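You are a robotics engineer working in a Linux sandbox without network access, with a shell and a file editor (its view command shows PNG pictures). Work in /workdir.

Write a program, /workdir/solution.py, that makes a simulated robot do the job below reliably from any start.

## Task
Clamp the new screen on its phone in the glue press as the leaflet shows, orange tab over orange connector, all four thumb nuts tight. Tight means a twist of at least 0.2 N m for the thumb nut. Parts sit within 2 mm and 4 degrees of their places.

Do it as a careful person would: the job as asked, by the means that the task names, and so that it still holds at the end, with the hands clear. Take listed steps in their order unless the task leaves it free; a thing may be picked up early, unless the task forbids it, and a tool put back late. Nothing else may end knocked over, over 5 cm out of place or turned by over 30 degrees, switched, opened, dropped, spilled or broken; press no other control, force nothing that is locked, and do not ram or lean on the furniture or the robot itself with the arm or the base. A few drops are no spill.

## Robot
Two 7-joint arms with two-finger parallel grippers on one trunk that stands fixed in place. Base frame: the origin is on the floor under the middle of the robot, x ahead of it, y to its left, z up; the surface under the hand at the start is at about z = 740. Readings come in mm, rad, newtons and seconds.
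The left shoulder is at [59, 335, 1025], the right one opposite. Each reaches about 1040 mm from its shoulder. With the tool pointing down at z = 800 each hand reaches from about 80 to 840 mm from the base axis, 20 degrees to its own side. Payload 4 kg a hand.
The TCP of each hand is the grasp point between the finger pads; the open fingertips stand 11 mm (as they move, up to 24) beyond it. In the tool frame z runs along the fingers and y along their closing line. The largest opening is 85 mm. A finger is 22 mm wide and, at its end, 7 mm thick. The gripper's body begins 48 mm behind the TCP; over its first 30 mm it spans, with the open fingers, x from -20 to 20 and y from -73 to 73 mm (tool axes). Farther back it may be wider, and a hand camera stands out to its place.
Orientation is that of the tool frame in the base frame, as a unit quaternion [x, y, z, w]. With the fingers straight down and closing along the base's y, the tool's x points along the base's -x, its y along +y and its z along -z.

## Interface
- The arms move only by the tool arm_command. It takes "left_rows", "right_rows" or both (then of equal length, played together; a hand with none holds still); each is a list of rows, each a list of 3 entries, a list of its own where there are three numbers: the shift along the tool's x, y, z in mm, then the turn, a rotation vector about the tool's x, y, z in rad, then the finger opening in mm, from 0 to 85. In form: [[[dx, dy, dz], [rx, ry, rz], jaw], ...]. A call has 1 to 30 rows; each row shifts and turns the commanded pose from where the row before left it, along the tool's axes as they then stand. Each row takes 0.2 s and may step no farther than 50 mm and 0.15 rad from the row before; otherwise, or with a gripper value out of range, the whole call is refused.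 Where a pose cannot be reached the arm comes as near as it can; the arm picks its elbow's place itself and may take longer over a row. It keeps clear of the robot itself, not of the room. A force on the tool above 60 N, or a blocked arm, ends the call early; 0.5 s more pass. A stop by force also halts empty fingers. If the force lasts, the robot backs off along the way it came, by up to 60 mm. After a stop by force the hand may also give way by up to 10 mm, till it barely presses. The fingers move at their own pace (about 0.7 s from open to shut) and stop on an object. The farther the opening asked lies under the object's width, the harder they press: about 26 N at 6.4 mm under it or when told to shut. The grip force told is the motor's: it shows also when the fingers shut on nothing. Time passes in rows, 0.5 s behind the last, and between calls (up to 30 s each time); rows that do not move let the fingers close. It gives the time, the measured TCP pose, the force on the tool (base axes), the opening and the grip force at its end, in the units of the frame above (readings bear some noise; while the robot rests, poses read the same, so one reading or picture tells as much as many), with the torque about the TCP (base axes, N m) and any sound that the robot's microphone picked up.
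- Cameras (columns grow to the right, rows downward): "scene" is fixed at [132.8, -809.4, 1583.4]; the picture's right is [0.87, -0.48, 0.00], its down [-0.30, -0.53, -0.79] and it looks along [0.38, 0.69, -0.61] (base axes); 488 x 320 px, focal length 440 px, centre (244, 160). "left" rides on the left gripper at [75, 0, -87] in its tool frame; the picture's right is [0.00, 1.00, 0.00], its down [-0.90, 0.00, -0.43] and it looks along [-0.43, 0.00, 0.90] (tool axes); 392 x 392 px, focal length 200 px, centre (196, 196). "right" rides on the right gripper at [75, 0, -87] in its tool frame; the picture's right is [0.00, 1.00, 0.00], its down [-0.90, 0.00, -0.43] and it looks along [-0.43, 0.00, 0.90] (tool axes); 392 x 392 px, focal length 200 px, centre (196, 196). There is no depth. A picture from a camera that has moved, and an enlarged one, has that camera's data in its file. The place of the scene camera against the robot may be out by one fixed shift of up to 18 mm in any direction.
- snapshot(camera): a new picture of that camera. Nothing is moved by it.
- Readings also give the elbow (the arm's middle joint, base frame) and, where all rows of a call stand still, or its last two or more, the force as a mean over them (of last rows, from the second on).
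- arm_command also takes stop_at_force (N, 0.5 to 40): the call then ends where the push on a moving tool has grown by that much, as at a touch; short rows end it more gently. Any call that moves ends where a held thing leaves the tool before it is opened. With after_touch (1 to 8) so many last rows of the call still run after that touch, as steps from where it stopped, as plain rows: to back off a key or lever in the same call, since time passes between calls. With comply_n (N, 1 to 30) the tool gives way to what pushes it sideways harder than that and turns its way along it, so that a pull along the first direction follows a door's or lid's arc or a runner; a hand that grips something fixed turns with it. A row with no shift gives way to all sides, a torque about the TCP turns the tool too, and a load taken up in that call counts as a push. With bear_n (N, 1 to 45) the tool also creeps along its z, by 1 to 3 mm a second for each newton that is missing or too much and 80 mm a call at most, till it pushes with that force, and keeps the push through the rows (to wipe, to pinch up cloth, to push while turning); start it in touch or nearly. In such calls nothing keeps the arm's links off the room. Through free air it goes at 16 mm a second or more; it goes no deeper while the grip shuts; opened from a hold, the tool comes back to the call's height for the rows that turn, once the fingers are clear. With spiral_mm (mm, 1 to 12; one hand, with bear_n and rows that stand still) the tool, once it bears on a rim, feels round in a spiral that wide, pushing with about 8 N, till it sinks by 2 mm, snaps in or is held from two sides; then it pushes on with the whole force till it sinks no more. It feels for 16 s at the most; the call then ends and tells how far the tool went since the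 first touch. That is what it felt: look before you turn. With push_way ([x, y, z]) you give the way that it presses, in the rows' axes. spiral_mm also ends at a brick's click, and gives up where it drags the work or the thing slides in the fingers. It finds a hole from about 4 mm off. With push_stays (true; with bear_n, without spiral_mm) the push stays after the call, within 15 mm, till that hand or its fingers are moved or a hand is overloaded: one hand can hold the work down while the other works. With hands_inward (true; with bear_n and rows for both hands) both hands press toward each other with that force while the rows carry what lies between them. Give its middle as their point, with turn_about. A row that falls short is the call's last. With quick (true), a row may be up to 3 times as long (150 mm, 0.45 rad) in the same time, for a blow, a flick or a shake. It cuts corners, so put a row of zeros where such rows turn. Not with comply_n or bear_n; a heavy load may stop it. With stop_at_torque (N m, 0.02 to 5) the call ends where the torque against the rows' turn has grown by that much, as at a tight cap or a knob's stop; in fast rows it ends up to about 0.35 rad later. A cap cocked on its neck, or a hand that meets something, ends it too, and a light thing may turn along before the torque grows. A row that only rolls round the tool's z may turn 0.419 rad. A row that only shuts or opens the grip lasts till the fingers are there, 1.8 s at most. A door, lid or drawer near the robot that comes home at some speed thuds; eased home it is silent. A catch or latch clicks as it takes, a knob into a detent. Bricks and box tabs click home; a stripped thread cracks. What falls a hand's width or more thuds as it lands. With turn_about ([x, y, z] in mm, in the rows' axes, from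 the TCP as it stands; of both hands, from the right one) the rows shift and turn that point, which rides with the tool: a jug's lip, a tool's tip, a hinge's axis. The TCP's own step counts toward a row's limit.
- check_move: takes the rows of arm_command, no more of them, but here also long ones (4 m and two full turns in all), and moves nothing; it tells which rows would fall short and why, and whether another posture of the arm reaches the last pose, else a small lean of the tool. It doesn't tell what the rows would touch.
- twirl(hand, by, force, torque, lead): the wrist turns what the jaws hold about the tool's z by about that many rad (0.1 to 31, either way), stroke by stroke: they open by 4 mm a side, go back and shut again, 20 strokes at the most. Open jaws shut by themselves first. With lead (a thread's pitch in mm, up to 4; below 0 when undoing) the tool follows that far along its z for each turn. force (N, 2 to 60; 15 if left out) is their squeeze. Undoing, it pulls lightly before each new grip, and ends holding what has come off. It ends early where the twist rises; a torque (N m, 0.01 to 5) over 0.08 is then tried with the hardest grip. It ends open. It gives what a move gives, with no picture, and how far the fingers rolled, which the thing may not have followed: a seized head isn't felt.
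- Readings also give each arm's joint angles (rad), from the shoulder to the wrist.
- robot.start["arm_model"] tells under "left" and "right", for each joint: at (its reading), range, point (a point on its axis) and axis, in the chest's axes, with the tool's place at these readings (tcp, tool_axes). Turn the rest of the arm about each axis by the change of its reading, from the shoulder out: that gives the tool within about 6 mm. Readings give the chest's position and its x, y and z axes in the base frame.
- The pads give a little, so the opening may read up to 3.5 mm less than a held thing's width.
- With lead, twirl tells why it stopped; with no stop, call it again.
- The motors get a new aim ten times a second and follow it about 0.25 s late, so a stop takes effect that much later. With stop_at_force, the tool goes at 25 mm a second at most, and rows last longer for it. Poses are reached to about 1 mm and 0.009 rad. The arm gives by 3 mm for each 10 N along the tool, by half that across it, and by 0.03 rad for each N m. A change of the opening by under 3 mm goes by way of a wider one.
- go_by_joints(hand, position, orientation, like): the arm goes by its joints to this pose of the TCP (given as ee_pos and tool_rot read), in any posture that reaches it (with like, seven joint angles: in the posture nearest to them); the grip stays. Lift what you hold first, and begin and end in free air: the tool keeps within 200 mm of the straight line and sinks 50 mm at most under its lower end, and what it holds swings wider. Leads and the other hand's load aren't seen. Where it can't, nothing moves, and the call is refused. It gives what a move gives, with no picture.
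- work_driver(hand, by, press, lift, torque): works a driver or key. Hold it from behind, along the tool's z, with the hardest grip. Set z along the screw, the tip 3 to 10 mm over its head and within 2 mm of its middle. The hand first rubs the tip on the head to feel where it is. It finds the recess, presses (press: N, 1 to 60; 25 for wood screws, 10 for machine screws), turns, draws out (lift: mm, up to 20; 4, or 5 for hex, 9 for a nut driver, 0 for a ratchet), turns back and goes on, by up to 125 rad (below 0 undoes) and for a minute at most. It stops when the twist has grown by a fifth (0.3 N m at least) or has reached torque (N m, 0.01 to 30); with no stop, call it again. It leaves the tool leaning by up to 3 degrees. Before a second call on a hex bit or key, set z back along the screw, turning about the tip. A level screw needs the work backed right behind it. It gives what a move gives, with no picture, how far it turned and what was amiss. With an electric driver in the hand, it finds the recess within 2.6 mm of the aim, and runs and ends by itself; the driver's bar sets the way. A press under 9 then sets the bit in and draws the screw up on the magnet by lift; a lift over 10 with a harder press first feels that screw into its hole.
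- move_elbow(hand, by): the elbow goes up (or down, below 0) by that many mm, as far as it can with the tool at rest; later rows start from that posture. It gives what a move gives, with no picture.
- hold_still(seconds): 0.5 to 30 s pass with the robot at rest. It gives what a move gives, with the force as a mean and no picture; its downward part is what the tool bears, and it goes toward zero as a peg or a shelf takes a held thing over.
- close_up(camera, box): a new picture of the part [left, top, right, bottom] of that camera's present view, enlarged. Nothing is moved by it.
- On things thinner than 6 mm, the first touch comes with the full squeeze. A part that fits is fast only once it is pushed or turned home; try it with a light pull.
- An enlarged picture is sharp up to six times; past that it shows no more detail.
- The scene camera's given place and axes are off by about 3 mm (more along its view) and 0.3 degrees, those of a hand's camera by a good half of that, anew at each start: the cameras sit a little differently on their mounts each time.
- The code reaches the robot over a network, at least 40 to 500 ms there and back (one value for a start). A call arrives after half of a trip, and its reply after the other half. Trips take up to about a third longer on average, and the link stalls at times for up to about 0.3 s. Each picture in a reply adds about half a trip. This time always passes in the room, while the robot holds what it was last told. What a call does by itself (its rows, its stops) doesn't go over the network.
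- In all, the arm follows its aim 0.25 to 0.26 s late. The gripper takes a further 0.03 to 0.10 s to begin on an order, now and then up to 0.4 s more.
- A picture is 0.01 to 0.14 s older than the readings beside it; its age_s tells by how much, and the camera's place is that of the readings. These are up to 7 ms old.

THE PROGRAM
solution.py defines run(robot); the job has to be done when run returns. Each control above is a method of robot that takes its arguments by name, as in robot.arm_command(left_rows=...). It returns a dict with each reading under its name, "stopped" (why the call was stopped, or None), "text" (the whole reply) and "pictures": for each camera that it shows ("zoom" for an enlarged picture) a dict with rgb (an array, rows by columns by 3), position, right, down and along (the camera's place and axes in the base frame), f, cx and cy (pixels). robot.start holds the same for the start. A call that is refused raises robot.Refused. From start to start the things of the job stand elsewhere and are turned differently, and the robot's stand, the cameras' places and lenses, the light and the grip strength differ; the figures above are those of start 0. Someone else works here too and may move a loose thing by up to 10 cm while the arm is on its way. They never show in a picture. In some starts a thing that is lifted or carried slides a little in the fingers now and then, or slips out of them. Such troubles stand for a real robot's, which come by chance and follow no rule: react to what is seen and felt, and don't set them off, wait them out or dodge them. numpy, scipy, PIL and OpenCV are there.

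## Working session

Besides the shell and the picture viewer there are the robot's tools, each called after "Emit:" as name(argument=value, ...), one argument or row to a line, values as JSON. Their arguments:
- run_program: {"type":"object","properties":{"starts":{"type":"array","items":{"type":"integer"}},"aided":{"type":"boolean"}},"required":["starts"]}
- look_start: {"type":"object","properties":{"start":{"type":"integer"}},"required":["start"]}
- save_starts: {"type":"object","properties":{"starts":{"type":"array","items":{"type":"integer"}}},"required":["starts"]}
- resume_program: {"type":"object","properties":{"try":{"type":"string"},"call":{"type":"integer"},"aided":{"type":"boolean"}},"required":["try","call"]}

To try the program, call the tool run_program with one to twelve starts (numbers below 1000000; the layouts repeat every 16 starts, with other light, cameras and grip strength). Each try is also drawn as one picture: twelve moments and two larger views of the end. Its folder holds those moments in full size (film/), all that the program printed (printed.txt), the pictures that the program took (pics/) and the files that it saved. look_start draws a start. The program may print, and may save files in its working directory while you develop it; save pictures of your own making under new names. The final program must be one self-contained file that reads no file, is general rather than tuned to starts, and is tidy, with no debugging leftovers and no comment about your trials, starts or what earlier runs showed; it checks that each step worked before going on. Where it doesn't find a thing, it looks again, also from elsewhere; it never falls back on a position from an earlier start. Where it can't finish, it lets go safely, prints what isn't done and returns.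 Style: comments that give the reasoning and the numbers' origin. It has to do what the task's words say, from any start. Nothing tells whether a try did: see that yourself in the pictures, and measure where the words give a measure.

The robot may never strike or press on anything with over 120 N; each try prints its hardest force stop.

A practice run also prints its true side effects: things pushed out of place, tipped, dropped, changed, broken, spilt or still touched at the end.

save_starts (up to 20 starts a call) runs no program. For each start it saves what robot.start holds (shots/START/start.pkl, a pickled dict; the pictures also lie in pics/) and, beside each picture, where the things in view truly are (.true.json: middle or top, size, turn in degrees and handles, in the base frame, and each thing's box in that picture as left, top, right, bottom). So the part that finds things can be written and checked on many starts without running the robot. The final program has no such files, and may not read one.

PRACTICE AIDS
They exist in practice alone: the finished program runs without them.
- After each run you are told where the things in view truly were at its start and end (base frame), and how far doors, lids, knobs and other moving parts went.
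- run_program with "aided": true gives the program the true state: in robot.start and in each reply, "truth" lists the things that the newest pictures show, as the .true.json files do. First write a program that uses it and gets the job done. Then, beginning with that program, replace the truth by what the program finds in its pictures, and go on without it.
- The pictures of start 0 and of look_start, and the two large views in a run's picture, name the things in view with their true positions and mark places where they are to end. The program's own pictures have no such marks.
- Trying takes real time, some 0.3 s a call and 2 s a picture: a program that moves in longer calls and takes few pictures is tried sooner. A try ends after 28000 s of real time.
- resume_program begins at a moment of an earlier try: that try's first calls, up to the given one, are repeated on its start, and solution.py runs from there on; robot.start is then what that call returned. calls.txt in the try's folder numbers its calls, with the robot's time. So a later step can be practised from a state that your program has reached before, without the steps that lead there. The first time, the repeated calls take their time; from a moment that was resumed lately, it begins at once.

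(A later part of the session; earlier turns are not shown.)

Emit:
run_program(
  starts=[64,65,66,67,68,69,70,71,72,73],
)

```text
start 64: the program ran to its end; ended at 853 s after 482 calls; force stops 0; side effects: none; picture: runs/019_start64/film.png
truly, at the start (base frame, mm): phone mould middle [782.0, 179.0, 748.0], turned -89.0 degrees; open phone middle [640.0, 315.0, 757.0], turned -90.0 degrees; replacement screen middle [550.0, 316.0, 754.0], turned -90.0 degrees; pressure pad middle [549.0, 129.0, 744.0], turned 171.0 degrees; press plate middle [683.0, -119.0, 756.0], turned -100.0 degrees; rubber buffer middle [592.0, -8.0, 745.0], turned -31.0 degrees; rubber buffer middle [546.0, 4.0, 745.0], turned 49.0 degrees; rubber buffer middle [646.0, -223.0, 745.0], turned 11.0 degrees; rubber buffer middle [541.0, 57.0, 745.0], turned 112.0 degrees; thumb nut middle [477.0, 202.0, 747.0], turned 96.0 degrees; thumb nut middle [641.0, 201.0, 747.0], turned -168.0 degrees; thumb nut middle [487.0, -241.0, 747.0], turned 176.0 degrees; thumb nut middle [671.0, -5.0, 747.0], turned -110.0 degrees; screen parts board middle [640.0, 315.0, 746.0], turned -90.0 degrees; loan phone middle [728.0, -425.0, 814.0], turned -90.0 degrees
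truly, at the end (base frame, mm): phone mould middle [675.0, 100.0, 757.0], turned -90.0 degrees; open phone middle [675.0, 100.0, 762.0], turned -90.0 degrees; replacement screen middle [675.0, 99.0, 766.0], turned -90.0 degrees; pressure pad middle [675.0, 99.0, 772.0], turned 90.0 degrees; press plate middle [675.0, 99.0, 793.0], turned -90.0 degrees; rubber buffer middle [722.0, 56.0, 790.0], turned -106.0 degrees; rubber buffer middle [630.0, 99.0, 757.0], turned 8.0 degrees; rubber buffer middle [629.0, 144.0, 790.0], turned -31.0 degrees; rubber buffer middle [723.0, 144.0, 790.0], turned 128.0 degrees; thumb nut middle [477.0, 202.0, 747.0], turned 96.0 degrees; thumb nut middle [641.0, 201.0, 747.0], turned -168.0 degrees; thumb nut middle [487.0, -241.0, 747.0], turned 176.0 degrees; thumb nut middle [671.0, -5.0, 747.0], turned -110.0 degrees; screen parts board middle [640.0, 315.0, 746.0], turned -90.0 degrees; loan phone middle [728.0, -425.0, 814.0], turned -90.0 degrees
[37] put the mould into the press: DROP near [540. -78.]
[130] lay the screen on the phone: DROP near [675. 101.]
[210] lay the screen on the phone: the screen is not seen on the phone
[319] put the buffers on the studs: DROP near [653.  36.]
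[380] put the buffers on the studs: no rubber buffer is found
[392] put the buffers on the studs: no rubber buffer is found
[403] put the buffers on the studs: no rubber buffer is found
[414] put the buffers on the studs: no rubber buffer is found
[425] put the buffers on the studs: no rubber buffer is found
[436] put the buffers on the studs: no rubber buffer is found
[447] put the buffers on the studs: no rubber buffer is found
[458] put the buffers on the studs: no rubber buffer is found
[469] put the buffers on the studs: no rubber buffer is found
[480] put the buffers on the studs: no rubber buffer is found
[482] Not done: put the buffers on the studs; set the nuts on the studs
[482] END call 482 t 852 real 1369

start 65: the program ran to its end; ended at 662 s after 341 calls; force stops 0; side effects: none; picture: runs/019_start65/film.png
truly, at the start (base frame, mm): phone mould middle [702.0, 378.0, 751.0], turned 98.0 degrees; open phone middle [582.0, 383.0, 757.0], turned -81.0 degrees; replacement screen middle [493.0, 369.0, 754.0], turned -81.0 degrees; pressure pad middle [481.0, 99.0, 744.0], turned -24.0 degrees; press plate middle [679.0, -14.0, 756.0], turned 94.0 degrees; rubber buffer middle [453.0, 212.0, 745.0], turned 87.0 degrees; rubber buffer middle [557.0, -171.0, 745.0], turned 116.0 degrees; rubber buffer middle [715.0, -140.0, 745.0], turned 29.0 degrees; rubber buffer middle [605.0, -129.0, 745.0], turned 14.0 degrees; thumb nut middle [478.0, -189.0, 747.0], turned 26.0 degrees; thumb nut middle [714.0, 178.0, 747.0], turned -127.0 degrees; thumb nut middle [557.0, -103.0, 747.0], turned -16.0 degrees; thumb nut middle [490.0, -91.0, 747.0], turned -177.0 degrees; screen parts board middle [582.0, 383.0, 746.0], turned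 -81.0 degrees; loan phone middle [678.0, -375.0, 814.0], turned -90.0 degrees; loan phone middle [726.0, -375.0, 814.0], turned -90.0 degrees
truly, at the end (base frame, mm): phone mould middle [625.0, 150.0, 757.0], turned 90.0 degrees; open phone middle [625.0, 150.0, 762.0], turned -90.0 degrees; replacement screen middle [625.0, 150.0, 766.0], turned -90.0 degrees; pressure pad middle [625.0, 150.0, 772.0], turned -90.0 degrees; press plate middle [679.0, -14.0, 756.0], turned 94.0 degrees; rubber buffer middle [453.0, 212.0, 745.0], turned 87.0 degrees; rubber buffer middle [557.0, -171.0, 745.0], turned 116.0 degrees; rubber buffer middle [715.0, -140.0, 745.0], turned 29.0 degrees; rubber buffer middle [605.0, -129.0, 745.0], turned 14.0 degrees; thumb nut middle [478.0, -189.0, 747.0], turned 26.0 degrees; thumb nut middle [600.0, 53.0, 752.0], turned 4.0 degrees; thumb nut middle [557.0, -103.0, 747.0], turned -16.0 degrees; thumb nut middle [490.0, -91.0, 747.0], turned -177.0 degrees; screen parts board middle [582.0, 383.0, 746.0], turned -81.0 degrees; loan phone middle [678.0, -375.0, 814.0], turned -90.0 degrees; charging adapter middle [690.0, -530.0, 752.0], turned -90.0 degrees
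[6] look the bench over: the left arm has fallen short
[12] look the bench over: the left arm has fallen short
[155] lay the pad on the screen: DROP near [530. 116.]
[161] lay the pad on the screen: the left arm has fallen short
[167] lay the pad on the screen: the left arm has fallen short
[215] make room round the press: the left arm has fallen short
[217] make room round the press: the left arm has fallen short
[224] make room round the press: the left arm has fallen short
[230] make room round the press: the left arm has fallen short
[247] put the plate on the studs: the left arm has fallen short
[254] put the plate on the studs: the left arm has fallen short
[260] put the plate on the studs: the left arm has fallen short
[277] put the plate on the studs: the left arm has fallen short
[284] put the plate on the studs: the left arm has fallen short
[290] put the plate on the studs: the left arm has fallen short
[307] put the plate on the studs: the left arm has fallen short
[314] put the plate on the studs: the left arm has fallen short
[320] put the plate on the studs: the left arm has fallen short
[337] put the plate on the studs: the left arm has fallen short
[341] Not done: put the plate on the studs; put the buffers on the studs; set the nuts on the studs
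[341] END call 341 t 662 real 825

start 66: the program ran to its end; ended at 1656 s after 758 calls; force stops 0; side effects: none; picture: runs/019_start66/film.png
truly, at the start (base frame, mm): phone mould middle [538.0, 186.0, 745.0], turned 161.0 degrees; open phone middle [653.0, 343.0, 757.0], turned -99.0 degrees; replacement screen middle [564.0, 357.0, 754.0], turned -99.0 degrees; pressure pad middle [497.0, 66.0, 744.0], turned 77.0 degrees; press plate middle [737.0, -134.0, 756.0], turned -61.0 degrees; rubber buffer middle [787.0, 72.0, 745.0], turned 71.0 degrees; rubber buffer middle [503.0, -152.0, 745.0], turned 96.0 degrees; rubber buffer middle [587.0, -72.0, 745.0], turned 147.0 degrees; rubber buffer middle [599.0, -205.0, 745.0], turned 146.0 degrees; thumb nut middle [770.0, 117.0, 747.0], turned 91.0 degrees; thumb nut middle [607.0, 0.0, 747.0], turned 136.0 degrees; thumb nut middle [503.0, -103.0, 747.0], turned 35.0 degrees; thumb nut middle [608.0, -131.0, 747.0], turned -92.0 degrees; screen parts board middle [653.0, 343.0, 746.0], turned -99.0 degrees; loan phone middle [776.0, -425.0, 814.0], turned -90.0 degrees; loan phone middle [824.0, -425.0, 814.0], turned -90.0 degrees
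truly, at the end (base frame, mm): phone mould middle [675.0, 100.0, 757.0], turned 90.0 degrees; open phone middle [675.0, 100.0, 762.0], turned -90.0 degrees; replacement screen middle [675.0, 100.0, 766.0], turned -90.0 degrees; pressure pad middle [676.0, 100.0, 772.0], turned 90.0 degrees; press plate middle [674.0, 99.0, 793.0], turned -90.0 degrees; rubber buffer middle [629.0, 56.0, 790.0], turned 96.0 degrees; thumb nut middle [628.0, 56.0, 807.0], turned -38.0 degrees; thumb nut middle [722.0, 144.0, 807.0], turned -52.0 degrees; thumb nut middle [628.0, 144.0, 807.0], turned 35.0 degrees; thumb nut middle [722.0, 56.0, 807.0], turned 76.0 degrees; screen parts board middle [653.0, 343.0, 746.0], turned -99.0 degrees; loan phone middle [728.0, -425.0, 814.0], turned -90.0 degrees
[120] lay the screen on the phone: DROP near [676. 100.]
[147] lay the screen on the phone: the screen is not in the fingers
[159] lay the screen on the phone: the screen cannot be gripped where it lies
[182] lay the screen on the phone: the screen is not in the fingers
[204] lay the screen on the phone: the screen is not in the fingers
[233] lay the screen on the phone: the screen is not in the fingers
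[255] lay the screen on the phone: the screen is not in the fingers
[281] lay the screen on the phone: the screen is not in the fingers
[422] put the buffers on the studs: DROP over goal
[493] put the buffers on the studs: the rubber buffer has been moved
[530] put the buffers on the studs: the rubber buffer cannot be gripped where it lies
[548] put the buffers on the studs: a finger has met something beside the rubber buffer
[560] put the buffers on the studs: the rubber buffer cannot be gripped where it lies
[571] put the buffers on the studs: the rubber buffer cannot be gripped where it lies
[588] put the buffers on the studs: a finger has met something beside the rubber buffer
[600] put the buffers on the studs: the rubber buffer cannot be gripped where it lies
[670] set the nuts on the studs: DROP near [720.  56.]
[758] The screen is clamped on its phone, with all four thumb nuts tight.
[758] END call 758 t 1656 real 2170

start 67: the program ran to its end; ended at 974 s after 473 calls; force stops 0; side effects: none; picture: runs/019_start67/film.png
truly, at the start (base frame, mm): phone mould middle [698.0, 438.0, 750.0], turned -176.0 degrees; open phone middle [557.0, 364.0, 757.0], turned -95.0 degrees; replacement screen middle [467.0, 372.0, 754.0], turned -95.0 degrees; pressure pad middle [493.0, 178.0, 744.0], turned -132.0 degrees; press plate middle [723.0, -200.0, 756.0], turned -69.0 degrees; rubber buffer middle [531.0, -52.0, 745.0], turned -17.0 degrees; rubber buffer middle [698.0, 190.0, 745.0], turned -103.0 degrees; rubber buffer middle [437.0, -216.0, 745.0], turned 77.0 degrees; rubber buffer middle [614.0, -39.0, 745.0], turned -69.0 degrees; thumb nut middle [733.0, 77.0, 747.0], turned -4.0 degrees; thumb nut middle [701.0, -22.0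, 747.0], turned -49.0 degrees; thumb nut middle [584.0, -121.0, 747.0], turned -145.0 degrees; thumb nut middle [538.0, -176.0, 747.0], turned -47.0 degrees; screen parts board middle [557.0, 364.0, 746.0], turned -95.0 degrees
truly, at the end (base frame, mm): phone mould middle [625.0, 100.0, 757.0], turned 90.0 degrees; open phone middle [625.0, 99.0, 762.0], turned -90.0 degrees; replacement screen middle [625.0, 99.0, 766.0], turned -90.0 degrees; pressure pad middle [625.0, 99.0, 772.0], turned -90.0 degrees; press plate middle [624.0, 101.0, 793.0], turned -90.0 degrees; rubber buffer middle [672.0, 145.0, 790.0], turned -65.0 degrees; rubber buffer middle [641.0, -111.0, 748.0], turned 58.0 degrees; thumb nut middle [733.0, 77.0, 747.0], turned -4.0 degrees; thumb nut middle [701.0, -22.0, 747.0], turned -49.0 degrees; screen parts board middle [557.0, 364.0, 746.0], turned -95.0 degrees; loan phone middle [678.0, -425.0, 814.0], turned -90.0 degrees; loan phone middle [726.0, -425.0, 814.0], turned -90.0 degrees
[38] put the mould into the press: DROP near [624. 101.]
[87] put the phone into the mould: DROP near [626. 103.]
[221] put the plate on the studs: the press plate has been moved
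[286] put the buffers on the studs: DROP near [659. 108.]
[371] put the buffers on the studs: no rubber buffer is found
[383] put the buffers on the studs: no rubber buffer is found
[394] put the buffers on the studs: no rubber buffer is found
[405] put the buffers on the studs: no rubber buffer is found
[416] put the buffers on the studs: no rubber buffer is found
[427] put the buffers on the studs: no rubber buffer is found
[438] put the buffers on the studs: no rubber buffer is found
[449] put the buffers on the studs: no rubber buffer is found
[460] put the buffers on the studs: no rubber buffer is found
[471] put the buffers on the studs: no rubber buffer is found
[473] Not done: put the buffers on the studs; set the nuts on the studs
[473] END call 473 t 973 real 1246

start 68: the program ran to its end; ended at 655 s after 298 calls; force stops 0; side effects: none; picture: runs/019_start68/film.png
truly, at the start (base frame, mm): phone mould middle [678.0, 367.0, 750.0], turned -105.0 degrees; open phone middle [595.0, 254.0, 757.0], turned -75.0 degrees; replacement screen middle [508.0, 230.0, 754.0], turned -75.0 degrees; pressure pad middle [448.0, -70.0, 744.0], turned 92.0 degrees; press plate middle [617.0, -174.0, 756.0], turned -89.0 degrees; rubber buffer middle [449.0, -216.0, 745.0], turned -180.0 degrees; rubber buffer middle [723.0, -179.0, 745.0], turned 147.0 degrees; rubber buffer middle [477.0, 30.0, 745.0], turned 31.0 degrees; thumb nut middle [728.0, 83.0, 747.0], turned -121.0 degrees; thumb nut middle [469.0, -281.0, 747.0], turned -111.0 degrees; thumb nut middle [512.0, -26.0, 747.0], turned -167.0 degrees; thumb nut middle [522.0, -288.0, 747.0], turned -157.0 degrees; screen parts board middle [595.0, 254.0, 746.0], turned -75.0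 degrees
truly, at the end (base frame, mm): phone mould middle [625.0, 50.0, 757.0], turned -90.0 degrees; open phone middle [625.0, 49.0, 762.0], turned -90.0 degrees; replacement screen middle [626.0, 50.0, 766.0], turned -90.0 degrees; pressure pad middle [600.0, 18.0, 787.0], turned 94.0 degrees; press plate middle [617.0, -174.0, 756.0], turned -89.0 degrees; rubber buffer middle [723.0, -179.0, 745.0], turned 147.0 degrees; rubber buffer middle [477.0, 30.0, 745.0], turned 31.0 degrees; thumb nut middle [728.0, 83.0, 747.0], turned -121.0 degrees; thumb nut middle [469.0, -281.0, 747.0], turned -111.0 degrees; thumb nut middle [512.0, -26.0, 747.0], turned -167.0 degrees; thumb nut middle [522.0, -288.0, 747.0], turned -157.0 degrees; screen parts board middle [595.0, 254.0, 746.0], turned -75.0 degrees; loan phone middle [678.0, -475.0, 814.0], turned -90.0 degrees; loan phone middle [726.0, -475.0, 814.0], turned -90.0 degrees; charging adapter middle [690.0, -630.0, 752.0], turned -90.0 degrees
[66] put the phone into the mould: DROP near [620.  92.]
[121] lay the screen on the phone: DROP near [626.  50.]
[186] lay the pad on the screen: DROP near [626.  49.]
[198] lay the pad on the screen: the pressure pad cannot be gripped where it lies
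[212] lay the pad on the screen: the pressure pad is no longer where it was
[223] lay the pad on the screen: no pressure pad is found
[234] lay the pad on the screen: the pressure pad cannot be gripped where it lies
[248] lay the pad on the screen: the pressure pad is no longer where it was
[260] lay the pad on the screen: no pressure pad is found
[271] lay the pad on the screen: the pressure pad cannot be gripped where it lies
[285] lay the pad on the screen: the pressure pad is no longer where it was
[296] lay the pad on the screen: no pressure pad is found
[298] Not done: lay the pad on the screen; make room round the press; put the plate on the studs; put
[298] END call 298 t 655 real 1141

start 69: the program ran to its end; ended at 1016 s after 614 calls; force stops 0; side effects: none; picture: runs/019_start69/film.png
truly, at the start (base frame, mm): phone mould middle [770.0, 280.0, 751.0], turned -114.0 degrees; open phone middle [668.0, 286.0, 757.0], turned -79.0 degrees; replacement screen middle [580.0, 268.0, 754.0], turned -79.0 degrees; pressure pad middle [600.0, -16.0, 744.0], turned 69.0 degrees; press plate middle [668.0, -163.0, 756.0], turned -94.0 degrees; rubber buffer middle [811.0, 60.0, 745.0], turned -70.0 degrees; rubber buffer middle [574.0, -212.0, 745.0], turned -81.0 degrees; rubber buffer middle [608.0, 125.0, 745.0], turned -24.0 degrees; rubber buffer middle [527.0, -193.0, 745.0], turned -35.0 degrees; thumb nut middle [775.0, -211.0, 747.0], turned -156.0 degrees; thumb nut middle [554.0, -110.0, 747.0], turned -58.0 degrees; thumb nut middle [560.0, -256.0, 747.0], turned 23.0 degrees; thumb nut middle [672.0, -299.0, 747.0], turned 100.0 degrees; screen parts board middle [668.0, 286.0, 746.0], turned -79.0 degrees
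truly, at the end (base frame, mm): phone mould middle [725.0, 50.0, 757.0], turned -90.0 degrees; open phone middle [726.0, 50.0, 762.0], turned -90.0 degrees; replacement screen middle [726.0, 51.0, 766.0], turned -90.0 degrees; pressure pad middle [725.0, 50.0, 772.0], turned 90.0 degrees; press plate middle [725.0, 50.0, 793.0], turned -90.0 degrees; rubber buffer middle [575.0, 116.0, 748.0], turned -42.0 degrees; rubber buffer middle [772.0, 7.0, 790.0], turned -88.0 degrees; rubber buffer middle [772.0, 94.0, 790.0], turned -29.0 degrees; rubber buffer middle [678.0, 94.0, 790.0], turned -99.0 degrees; thumb nut middle [775.0, -211.0, 747.0], turned -156.0 degrees; thumb nut middle [554.0, -110.0, 747.0], turned -58.0 degrees; thumb nut middle [560.0, -256.0, 747.0], turned 23.0 degrees; thumb nut middle [672.0, -299.0, 747.0], turned 100.0 degrees; screen parts board middle [668.0, 286.0, 746.0], turned -79.0 degrees
[293] lay the pad on the screen: the pressure pad has been moved
[363] put the plate on the studs: DROP near [713.   5.]
[460] put the buffers on the studs: DROP near [680.  93.]
[497] put the buffers on the studs: no rubber buffer is found
[512] put the buffers on the studs: the rubber buffer is no longer where it was
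[526] put the buffers on the studs: the rubber buffer is no longer where it was
[537] put the buffers on the studs: no rubber buffer is found
[550] put the buffers on the studs: the rubber buffer is no longer where it was
[562] put the buffers on the studs: no rubber buffer is found
[573] put the buffers on the studs: no rubber buffer is found
[587] put the buffers on the studs: the rubber buffer is no longer where it was
[601] put the buffers on the studs: the rubber buffer is no longer where it was
[612] put the buffers on the studs: no rubber buffer is found
[614] Not done: put the buffers on the studs; set the nuts on the studs
[614] END call 614 t 1016 real 1385

start 70: the program ran to its end; ended at 713 s after 429 calls; force stops 0; side effects: none; picture: runs/019_start70/film.png
truly, at the start (base frame, mm): phone mould middle [706.0, 247.0, 751.0], turned 110.0 degrees; open phone middle [605.0, 304.0, 757.0], turned -96.0 degrees; replacement screen middle [515.0, 313.0, 754.0], turned -96.0 degrees; pressure pad middle [463.0, 108.0, 744.0], turned 112.0 degrees; press plate middle [645.0, -181.0, 756.0], turned -59.0 degrees; rubber buffer middle [622.0, 152.0, 745.0], turned 132.0 degrees; rubber buffer middle [492.0, -157.0, 745.0], turned -47.0 degrees; rubber buffer middle [760.0, -110.0, 745.0], turned -156.0 degrees; rubber buffer middle [449.0, -292.0, 745.0], turned 151.0 degrees; thumb nut middle [753.0, -10.0, 747.0], turned 162.0 degrees; thumb nut middle [753.0, 56.0, 747.0], turned 124.0 degrees; thumb nut middle [475.0, -29.0, 747.0], turned -96.0 degrees; thumb nut middle [527.0, -245.0, 747.0], turned 25.0 degrees; loan phone middle [678.0, -475.0, 814.0], turned -90.0 degrees; screen parts board middle [605.0, 304.0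, 746.0], turned -96.0 degrees; loan phone middle [726.0, -475.0, 814.0], turned -90.0 degrees
truly, at the end (base frame, mm): phone mould middle [625.0, 50.0, 757.0], turned 90.0 degrees; open phone middle [625.0, 49.0, 762.0], turned -90.0 degrees; replacement screen middle [625.0, 49.0, 766.0], turned -90.0 degrees; pressure pad middle [624.0, 49.0, 772.0], turned 90.0 degrees; press plate middle [624.0, 49.0, 793.0], turned -90.0 degrees; rubber buffer middle [671.0, 94.0, 790.0], turned -159.0 degrees; rubber buffer middle [578.0, 94.0, 790.0], turned -26.0 degrees; rubber buffer middle [677.0, -94.0, 748.0], turned -127.0 degrees; thumb nut middle [753.0, -10.0, 747.0], turned 162.0 degrees; thumb nut middle [753.0, 56.0, 747.0], turned 124.0 degrees; thumb nut middle [475.0, -29.0, 747.0], turned -96.0 degrees; thumb nut middle [527.0, -245.0, 747.0], turned 25.0 degrees; screen parts board middle [605.0, 304.0, 746.0], turned -96.0 degrees; loan phone middle [678.0, -475.0, 814.0], turned -90.0 degrees; loan phone middle [726.0, -475.0, 814.0], turned -90.0 degrees; charging adapter middle [690.0, -630.0, 752.0], turned -90.0 degrees
[127] lay the screen on the phone: DROP near [624.  48.]
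[317] put the buffers on the studs: DROP near [599.  -8.]
[329] put the buffers on the studs: no rubber buffer is found
[340] put the buffers on the studs: no rubber buffer is found
[354] put the buffers on the studs: the rubber buffer is no longer where it was
[365] put the buffers on the studs: no rubber buffer is found
[376] put the buffers on the studs: no rubber buffer is found
[390] put the buffers on the studs: the rubber buffer is no longer where it was
[401] put the buffers on the studs: no rubber buffer is found
[412] put the buffers on the studs: no rubber buffer is found
[426] put the buffers on the studs: the rubber buffer is no longer where it was
[429] Not done: put the buffers on the studs; set the nuts on the studs
[429] END call 429 t 712 real 1096

start 71: the program ran to its end; ended at 1145 s after 590 calls; force stops 0; side effects: none; picture: runs/019_start71/film.png
truly, at the start (base frame, mm): phone mould middle [739.0, 438.0, 750.0], turned -105.0 degrees; open phone middle [653.0, 348.0, 757.0], turned -94.0 degrees; replacement screen middle [563.0, 355.0, 754.0], turned -94.0 degrees; pressure pad middle [574.0, 181.0, 744.0], turned -85.0 degrees; press plate middle [779.0, -98.0, 756.0], turned 7.0 degrees; rubber buffer middle [740.0, 215.0, 745.0], turned 140.0 degrees; rubber buffer middle [672.0, -129.0, 745.0], turned -100.0 degrees; rubber buffer middle [622.0, -222.0, 745.0], turned -167.0 degrees; rubber buffer middle [581.0, -31.0, 745.0], turned 112.0 degrees; thumb nut middle [526.0, -167.0, 747.0], turned 87.0 degrees; thumb nut middle [757.0, 38.0, 747.0], turned 104.0 degrees; thumb nut middle [531.0, 25.0, 747.0], turned 179.0 degrees; thumb nut middle [757.0, -264.0, 747.0], turned 17.0 degrees; screen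 parts board middle [653.0, 348.0, 746.0], turned -94.0 degrees
truly, at the end (base frame, mm): phone mould middle [675.0, 100.0, 757.0], turned -90.0 degrees; open phone middle [675.0, 100.0, 762.0], turned -90.0 degrees; replacement screen middle [675.0, 100.0, 766.0], turned -90.0 degrees; pressure pad middle [675.0, 100.0, 772.0], turned -90.0 degrees; press plate middle [674.0, 100.0, 793.0], turned 90.0 degrees; rubber buffer middle [721.0, 143.0, 790.0], turned -177.0 degrees; rubber buffer middle [627.0, 144.0, 790.0], turned 104.0 degrees; rubber buffer middle [627.0, 56.0, 790.0], turned 144.0 degrees; rubber buffer middle [721.0, 56.0, 790.0], turned 121.0 degrees; thumb nut middle [722.0, 56.0, 807.0], turned -38.0 degrees; thumb nut middle [628.0, 56.0, 807.0], turned 74.0 degrees; thumb nut middle [722.0, 144.0, 807.0], turned 88.0 degrees; thumb nut middle [628.0, 144.0, 807.0], turned -142.0 degrees; screen parts board middle [653.0, 348.0, 746.0], turned -94.0 degrees; loan phone middle [728.0, -425.0, 814.0], turned -90.0 degrees
[37] put the mould into the press: DROP near [714. 313.]
[79] put the phone into the mould: DROP over goal
[134] lay the screen on the phone: DROP near [674. 100.]
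[339] put the buffers on the studs: DROP near [646.  26.]
[432] set the nuts on the studs: DROP near [723.  56.]
[477] set the nuts on the studs: DROP over goal
[535] set the nuts on the studs: DROP over goal
[590] The screen is clamped on its phone, with all four thumb nuts tight.
[590] END call 590 t 1145 real 1375

start 72: the program ran to its end; ended at 812 s after 332 calls; force stops 0; side effects: none; picture: runs/019_start72/film.png
truly, at the start (base frame, mm): phone mould middle [727.0, 323.0, 749.0], turned -14.0 degrees; open phone middle [552.0, 275.0, 757.0], turned -91.0 degrees; replacement screen middle [462.0, 276.0, 754.0], turned -91.0 degrees; pressure pad middle [532.0, -97.0, 744.0], turned -23.0 degrees; press plate middle [686.0, -183.0, 756.0], turned 96.0 degrees; rubber buffer middle [549.0, 77.0, 745.0], turned -99.0 degrees; rubber buffer middle [722.0, -35.0, 745.0], turned -161.0 degrees; rubber buffer middle [453.0, 41.0, 745.0], turned 132.0 degrees; rubber buffer middle [600.0, -288.0, 745.0], turned -109.0 degrees; thumb nut middle [478.0, -241.0, 747.0], turned -42.0 degrees; thumb nut middle [499.0, -174.0, 747.0], turned -104.0 degrees; thumb nut middle [653.0, -51.0, 747.0], turned -62.0 degrees; thumb nut middle [508.0, 24.0, 747.0], turned -41.0 degrees; screen parts board middle [552.0, 275.0, 746.0], turned -91.0 degrees; loan phone middle [678.0, -475.0, 814.0], turned -90.0 degrees; loan phone middle [774.0, -475.0, 814.0], turned -90.0 degrees
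truly, at the end (base frame, mm): phone mould middle [625.0, 50.0, 757.0], turned -90.0 degrees; open phone middle [626.0, 50.0, 762.0], turned -90.0 degrees; replacement screen middle [625.0, 50.0, 766.0], turned -90.0 degrees; pressure pad middle [625.0, 52.0, 772.0], turned -90.0 degrees; press plate middle [632.0, 27.0, 812.0], turned 90.0 degrees; rubber buffer middle [500.0, 85.0, 745.0], turned 178.0 degrees; rubber buffer middle [453.0, 41.0, 745.0], turned 132.0 degrees; rubber buffer middle [600.0, -288.0, 745.0], turned -109.0 degrees; thumb nut middle [478.0, -241.0, 747.0], turned -42.0 degrees; thumb nut middle [499.0, -174.0, 747.0], turned -104.0 degrees; thumb nut middle [653.0, -51.0, 747.0], turned -62.0 degrees; thumb nut middle [508.0, 24.0, 747.0], turned -41.0 degrees; screen parts board middle [552.0, 275.0, 746.0], turned -91.0 degrees; loan phone middle [678.0, -475.0, 814.0], turned -90.0 degrees; loan phone middle [726.0, -475.0, 814.0], turned -90.0 degrees; charging adapter middle [690.0, -630.0, 752.0], turned -90.0 degrees
[39] put the mould into the press: the left arm was stopped in row 3 (left hand): the held thing lef
[61] put the mould into the press: the left arm was stopped in row 4 (left hand): the held thing lef
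[105] put the phone into the mould: DROP near [601. 124.]
[210] make room round the press: DROP over goal
[230] put the plate on the studs: DROP near [624.  50.]
[242] put the plate on the studs: no press plate is found
[253] put the plate on the studs: no press plate is found
[264] put the plate on the studs: no press plate is found
[275] put the plate on the studs: no press plate is found
[286] put the plate on the studs: no press plate is found
[297] put the plate on the studs: no press plate is found
[308] put the plate on the studs: no press plate is found
[319] put the plate on the studs: no press plate is found
[330] put the plate on the studs: no press plate is found
[332] Not done: put the plate on the studs; put the buffers on the studs; set the nuts on the studs
[332] END call 332 t 812 real 1402

start 73: the program ran to its end; ended at 1075 s after 526 calls; force stops 0; side effects: none; picture: runs/019_start73/film.png
truly, at the start (base frame, mm): phone mould middle [754.0, 262.0, 751.0], turned 73.0 degrees; open phone middle [640.0, 260.0, 757.0], turned -111.0 degrees; replacement screen middle [556.0, 292.0, 754.0], turned -111.0 degrees; pressure pad middle [511.0, 30.0, 744.0], turned -50.0 degrees; press plate middle [741.0, -158.0, 756.0], turned -95.0 degrees; rubber buffer middle [543.0, -145.0, 745.0], turned -6.0 degrees; rubber buffer middle [546.0, -186.0, 745.0], turned 102.0 degrees; rubber buffer middle [496.0, -116.0, 745.0], turned 38.0 degrees; rubber buffer middle [535.0, -96.0, 745.0], turned -76.0 degrees; thumb nut middle [761.0, -49.0, 747.0], turned 29.0 degrees; thumb nut middle [669.0, -266.0, 747.0], turned 16.0 degrees; thumb nut middle [609.0, -213.0, 747.0], turned 135.0 degrees; thumb nut middle [634.0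, -130.0, 747.0], turned -113.0 degrees; screen parts board middle [640.0, 260.0, 746.0], turned -111.0 degrees
truly, at the end (base frame, mm): phone mould middle [675.0, 50.0, 757.0], turned 90.0 degrees; open phone middle [675.0, 50.0, 762.0], turned -90.0 degrees; replacement screen middle [675.0, 50.0, 766.0], turned -90.0 degrees; pressure pad middle [677.0, 56.0, 772.0], turned -87.0 degrees; press plate middle [675.0, 50.0, 793.0], turned -90.0 degrees; rubber buffer middle [722.0, 6.0, 790.0], turned -51.0 degrees; rubber buffer middle [712.0, -184.0, 748.0], turned 118.0 degrees; rubber buffer middle [722.0, 93.0, 790.0], turned -42.0 degrees; rubber buffer middle [590.0, -60.0, 748.0], turned -120.0 degrees; thumb nut middle [761.0, -49.0, 747.0], turned 29.0 degrees; thumb nut middle [669.0, -266.0, 747.0], turned 16.0 degrees; thumb nut middle [609.0, -213.0, 747.0], turned 135.0 degrees; thumb nut middle [634.0, -130.0, 747.0], turned -113.0 degrees; screen parts board middle [640.0, 260.0, 746.0], turned -111.0 degrees
[39] put the mould into the press: DROP near [701. 120.]
[88] put the phone into the mould: DROP near [674.  50.]
[139] lay the screen on the phone: the left arm was stopped in row 5 (left hand): the held thing left
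[172] lay the screen on the phone: DROP over goal
[212] lay the pad on the screen: DROP near [675.  50.]
[259] put the plate on the studs: DROP near [676.  45.]
[317] put the buffers on the studs: DROP near [660.  30.]
[365] put the buffers on the studs: DROP over goal
[380] put the buffers on the studs: the rubber buffer is no longer where it was
[415] put the buffers on the studs: no rubber buffer is found
[427] put the buffers on the studs: no rubber buffer is found
[438] put the buffers on the studs: no rubber buffer is found
[449] put the buffers on the studs: no rubber buffer is found
[460] put the buffers on the studs: no rubber buffer is found
[474] put the buffers on the studs: the rubber buffer is no longer where it was
[485] put the buffers on the studs: no rubber buffer is found
[496] put the buffers on the studs: no rubber buffer is found
[510] put the buffers on the studs: the rubber buffer is no longer where it was
[524] put the buffers on the studs: the rubber buffer is no longer where it was
[526] Not done: put the buffers on the studs; set the nuts on the studs
[526] END call 526 t 1075 real 1496
```

```bash
cd /workdir && wc -l dev/p*.py && cat dev/p3_arm.py
```

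```text
  335 dev/p1_model.py
  290 dev/p2_vision.py
  254 dev/p3_arm.py
  353 dev/p4_plan.py
  623 dev/p5_job.py
 1855 total
# ------------------------------------------------------------------------------------------------
# The arms
# ------------------------------------------------------------------------------------------------

# From the arm model: the links from shoulder to elbow, to wrist and to TCP.
UPPER_ARM, FOREARM, WRIST = 420.8, 314.4, 309.5
REACH = UPPER_ARM + FOREARM - 4  # the elbow is never quite straight
# How far to stay from the wall. The links reach about 60 mm beyond the elbow, 50 beyond the wrist.
ELBOW_ROOM, WRIST_ROOM, HAND_ROOM = 85.0, 62.0, 12.0
# The roll is the tool's heading as seen from its shoulder: at pi the camera is on the far side.
# The last joint ends just short of 0 and 2 pi, and near its ends the elbow swings out.
LEAST_ROLL, MOST_ROLL = 0.55, 5.75
GIVE = 0.3  # mm a newton, along the tool
ROW_SHIFT, ROW_TURN, ROW_ROLL, CALL_ROWS = 45.0, 0.145, 0.41, 30  # inside the interface's limits


def tool_pose(position, heading, lean=(0, 0, 0)):
    """The tool pointing down, turned to a heading and then tipped by the rotation vector lean."""
    return pose_of(position, rotation(lean) @ rotation(heading * UP) @ TOOL_DOWN)


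def lean_of(tool):
    axis = np.cross(-UP, tool[:3, 2])
    sine = np.linalg.norm(axis)
    return axis * np.arctan2(sine, -tool[2, 2]) / max(sine, 1e-9)


def heading_of(tool):
    return yaw_of(rotation(-lean_of(tool)) @ tool[:3, :3] @ TOOL_DOWN)


def wrist_of(tool):
    return tool[:3, 3] - WRIST * tool[:3, 2]


class Arm:
    def __init__(self, robot, name):
        self.robot, self.name = robot, name
        self.side = 1 if name == 'left' else -1
        self.shoulder = np.array([60.0, 330.0 * self.side, 1025.0])
        self.read(robot.start)
        self.aim = self.pose
        self.jaw = min(self.width, 85.0)  # the opening asked for
        self.lens = robot.start['pictures'][name]
        self.camera = Camera(self.lens, self.pose)
        self.wall = np.inf  # its y

    def read(self, reply):
        def reading(key):
            return np.array(reply[f'{self.name}_{key}'], float)

        self.pose = pose_of(reading('ee_pos'), Rotation.from_quat(reading('tool_rot')).as_matrix())
        self.width = float(reading('grip_width'))
        self.force, self.torque = reading('contact_force'), reading('wrist_torque')
        self.elbow = reading('elbow')
        # The last joint tells the roll roughly, but without doubt about whole turns.
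        rough = np.pi - self.side * reading('joint angles')[6]
        self.roll = rough + wrapped(self.roll_at(self.pose) - rough)

    def bearing(self, position):
        return np.arctan2(position[1] - self.shoulder[1], position[0] - self.shoulder[0])

    def roll_at(self, tool):
        return (heading_of(tool) - self.bearing(tool[:3, 3])) % (2 * np.pi)

    def stretch(self, tool):
        """The distance from shoulder to wrist."""
        return np.linalg.norm(wrist_of(tool) - self.shoulder)

    def within_reach(self, tool):
        """The pose, tipped about the TCP towards the shoulder as far as the arm's length asks."""
        if self.stretch(tool) <= REACH:
            return tool
        home, back = self.shoulder - tool[:3, 3], -tool[:3, 2]
        distance = np.linalg.norm(home)
        allowed = (distance ** 2 + WRIST ** 2 - REACH ** 2) / (2 * distance * WRIST)
        excess = np.arccos(back @ home / distance) - np.arccos(min(allowed, 1))
        axis = np.cross(back, home)
        return pose_of(tool[:3, 3], rotation(axis / np.linalg.norm(axis) * excess) @ tool[:3, :3])

    def past_bounds(self, tool):
        """By how much hand or wrist would be too near the wall."""
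        return max(carry(tool, HAND_CORNERS)[:, 1].max() + HAND_ROOM,
                   wrist_of(tool)[1] + WRIST_ROOM) - self.wall

    def allowed(self, tool):
        """The nearest pose that is within reach and keeps off the wall."""
        tool = self.within_reach(tool)
        return shifted(tool, (0, -max(self.past_bounds(tool), 0), 0))

    def elbow_circle(self, tool):
        """The circle on which the elbow can swing: its middle, and its spokes upward and leftward."""
        line = wrist_of(tool) - self.shoulder
        length = np.linalg.norm(line)
        along = (UPPER_ARM ** 2 - FOREARM ** 2 + length ** 2) / (2 * length)
        left = np.cross(UP, line)
        left *= np.sqrt(max(UPPER_ARM ** 2 - along ** 2, 1)) / np.linalg.norm(left)
        return self.shoulder + along * line / length, np.cross(line / length, left), left

    def swivel(self):
        """The angle by which the elbow has swung to the left from the top of its circle."""
        middle, up, left = self.elbow_circle(self.pose)
        return np.arctan2((self.elbow - middle) @ left, (self.elbow - middle) @ up)

    def raise_elbow(self):
        sag = (1 - np.cos(self.swivel())) * self.elbow_circle(self.pose)[1][2]
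        self.read(self.robot.move_elbow(hand=self.name, by=float(sag + 15)))

    def rows_clear_of_wall(self, changes):
        """How many of the rows may run before the elbow could get too near the wall. A clockwise
        roll of the tool swings it left by a quarter of that angle, by half in fast rows."""
        tool, swivel = self.aim, self.swivel()
        limit = max(self.wall - ELBOW_ROOM, self.elbow[1] + 5)
        for count, change in enumerate(changes):
            tool = nudged(tool, change)
            swivel += max(change[5], 0) * (0.5 if change[5] > ROW_TURN else 0.27)
            middle, up, left = self.elbow_circle(tool)
            if middle[1] + np.cos(swivel) * up[1] + np.sin(min(swivel, np.pi / 2)) * left[1] > limit:
                return count
        return len(changes)

    def play(self, changes, **options):
        """Runs rows of six numbers each. Returns why they were stopped, or None."""
        while len(changes):
            if self.rows_clear_of_wall(changes[:3]) < len(changes[:3]) and self.swivel() > 0.1:
                self.raise_elbow()
            count = max(self.rows_clear_of_wall(changes[:CALL_ROWS]), 1)
            part, changes = changes[:count], changes[count:]
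            options[f'{self.name}_rows'] = [[c[:3].tolist(), c[3:].tolist(), self.jaw] for c in part]
            reply = self.robot.arm_command(**options)
            self.read(reply)
            self.follow_aim(part, reply['stopped'])
            if 'bear_n' in options:  # the commanded pose has crept along
                self.aim = raised(self.aim, self.pose[2, 3] - self.aim[2, 3] - self.force[2] * GIVE)
            if reply['stopped']:
                return reply['stopped']
        return None

    def follow_aim(self, changes, stopped):
        """Rows move the commanded pose, which no reading tells. The tool comes to rest about
        0.4 mm from it, anew after each move, so a running mean of that error estimates it."""
        def distance(aim):
            return np.linalg.norm(change_between(aim, self.pose) * (1, 1, 1, 100, 100, 100))

        way = []
        for change in changes:
            way += [nudged(self.aim, share * change) for share in np.linspace(0, 1, 21)]
            self.aim = way[-1]
        if stopped:  # it then lies on the rows' line, as far along as the tool got
            self.aim = min(way, key=distance)
        if distance(self.aim) > 4:
            self.aim = self.pose
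        elif np.any(changes) and not stopped and np.linalg.norm(self.force) < 3:
            self.aim = nudged(self.aim, change_between(self.aim, self.pose) / 4)

    def way_to(self, goal, step):
        """Rows along the straight line to a pose, rolling the way that the last joint allows."""
        start, end = self.aim[:3, 3], goal[:3, 3]
        roll = self.roll + wrapped(self.roll_at(self.aim) - self.roll)
        headings = self.bearing(start) + roll, self.bearing(end) + self.roll_at(goal)
        count = int(np.linalg.norm(end - start) / step) + 1
        while True:
            stages = zip(*[np.linspace(a, b, count + 1)[1:] for a, b in (
                (start, end), headings, (lean_of(self.aim), lean_of(goal)))])
            poses = [self.aim] + [self.allowed(tool_pose(*stage)) for stage in stages]
            changes = np.array([change_between(a, b) for a, b in zip(poses, poses[1:])])
            turn = max(np.linalg.norm(changes[:, 3:], axis=1).max(), np.ptp(headings) / count)
            if turn <= ROW_TURN and np.linalg.norm(changes[:, :3], axis=1).max() <= ROW_SHIFT:
                return changes
            count = max(count + 1, int(count * turn / ROW_TURN))

    def move(self, goal):
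        """Goes through free air."""
        stopped = self.play(self.way_to(goal, ROW_SHIFT))
        if stopped:
            raise Trouble(f'the {self.name} arm was {stopped}')
        if np.linalg.norm(self.pose[:3, 3] - self.allowed(goal)[:3, 3]) > 12:
            raise Trouble(f'the {self.name} arm has fallen short')

    def feel(self, goal, step=5.0, force=6.0):
        """Goes until it touches something, and tells whether it did. A stop comes 0.25 s late and
        the arm gives by 1 mm for 3 N, so each mm of the step adds some 4 N to the touch."""
        return self.play(self.way_to(goal, step), stop_at_force=force) is not None

    def rise(self, height):
        self.move(raised(self.aim, height))

    def touch_down(self, depth, force=3.0):
        """Sinks slowly by so much at most, and tells whether it touched something."""
        return self.feel(raised(self.aim, -depth), step=1, force=force)

    def bear_down(self, changes, **options):
        """Runs rows while the tool presses straight down with 4 N."""
        self.play(changes, bear_n=4, push_way=list(-self.pose[2, :3]), **options)

    def lowest(self):
        """The height of the fingertips."""
        return carry(self.pose, np.reshape(finger_bodies(self.width), (-1, 3)))[:, 2].min()

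    def settle(self, goal, points, tolerance):
        """Goes to the goal again and again, until it comes to rest with the points (in the tool's
        frame) within the tolerance of where the goal has them; heights count less. The joints
        stop in steps, so each time the tool leans a hair differently, which brings other steps."""
        for attempt in range(24):
            off = (carry(self.pose, points) - carry(goal, points)) * (1, 1, 0.4)
            if np.linalg.norm(off, axis=1).max() < tolerance * (1 + attempt / 24):
                return
            lean = 0.003 * np.array([np.cos(2.4 * attempt), np.sin(2.4 * attempt), 0])
            self.feel(nudged(goal, (0, 0, 0, *lean)), force=3)

    def turning(self, axis, angle, step):
        """Rows that turn the tool clockwise, as seen from above, about a pose's vertical."""
        upright = np.linalg.norm(lean_of(self.pose)) < 0.02
        count = int(abs(angle) / min(step, ROW_ROLL if upright else ROW_TURN)) + 1
        if upright and apart(self.pose, axis) < 1:  # a pure roll may be faster than other rows
            return [np.array([0, 0, 0, 0, 0, angle / count])] * count
        count = max(count, int(abs(angle) / ROW_TURN) + 1)
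        pivot = pose_of(axis[:3, 3])
        turned = pivot @ level_pose(yaw=-angle / count) @ inverse(pivot) @ self.aim
        return [change_between(self.aim, turned)] * count

    def free_turn(self, axis):
        """How far the tool can turn clockwise about a pose's vertical."""
        pivot = pose_of(axis[:3, 3])
        for angle in np.arange(0, self.roll - LEAST_ROLL, 0.05):
            if self.stretch(pivot @ level_pose(yaw=-angle) @ inverse(pivot) @ self.pose) > REACH:
                return angle
        return self.roll - LEAST_ROLL

    def set_jaw(self, opening):
        self.jaw = float(np.clip(opening, 0, 85))
        self.play([np.zeros(6)])

    def grips(self, kind):
        """The pads give, so the opening may read up to 3.5 mm less than the part's width."""
        return -4 < self.width - kind.grip < 2

    def look(self, points):
        """A close-up that takes in these points."""
        local = carry(inverse(self.pose @ self.camera.mount), points)
        pixels = local[:, :2] / np.maximum(local[:, 2:], 1) * self.lens['f']
        pixels += self.lens['cx'], self.lens['cy']
        whole = len(self.lens['rgb'])
        size = np.clip(np.ptp(pixels, axis=0).max(), whole / 6, whole)  # sharp up to six times
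        corner = np.clip((pixels.min(0) + pixels.max(0) - size) / 2, 0, whole - size)
        return self.close_up([*corner, *(corner + size)])

    def close_up(self, box):
        reply = self.robot.close_up(camera=self.name, box=[float(v) for v in box])
        picture = reply['pictures']['zoom']
        self.camera.note(picture, self.pose)
        return View(picture, self.camera, self.width)
```

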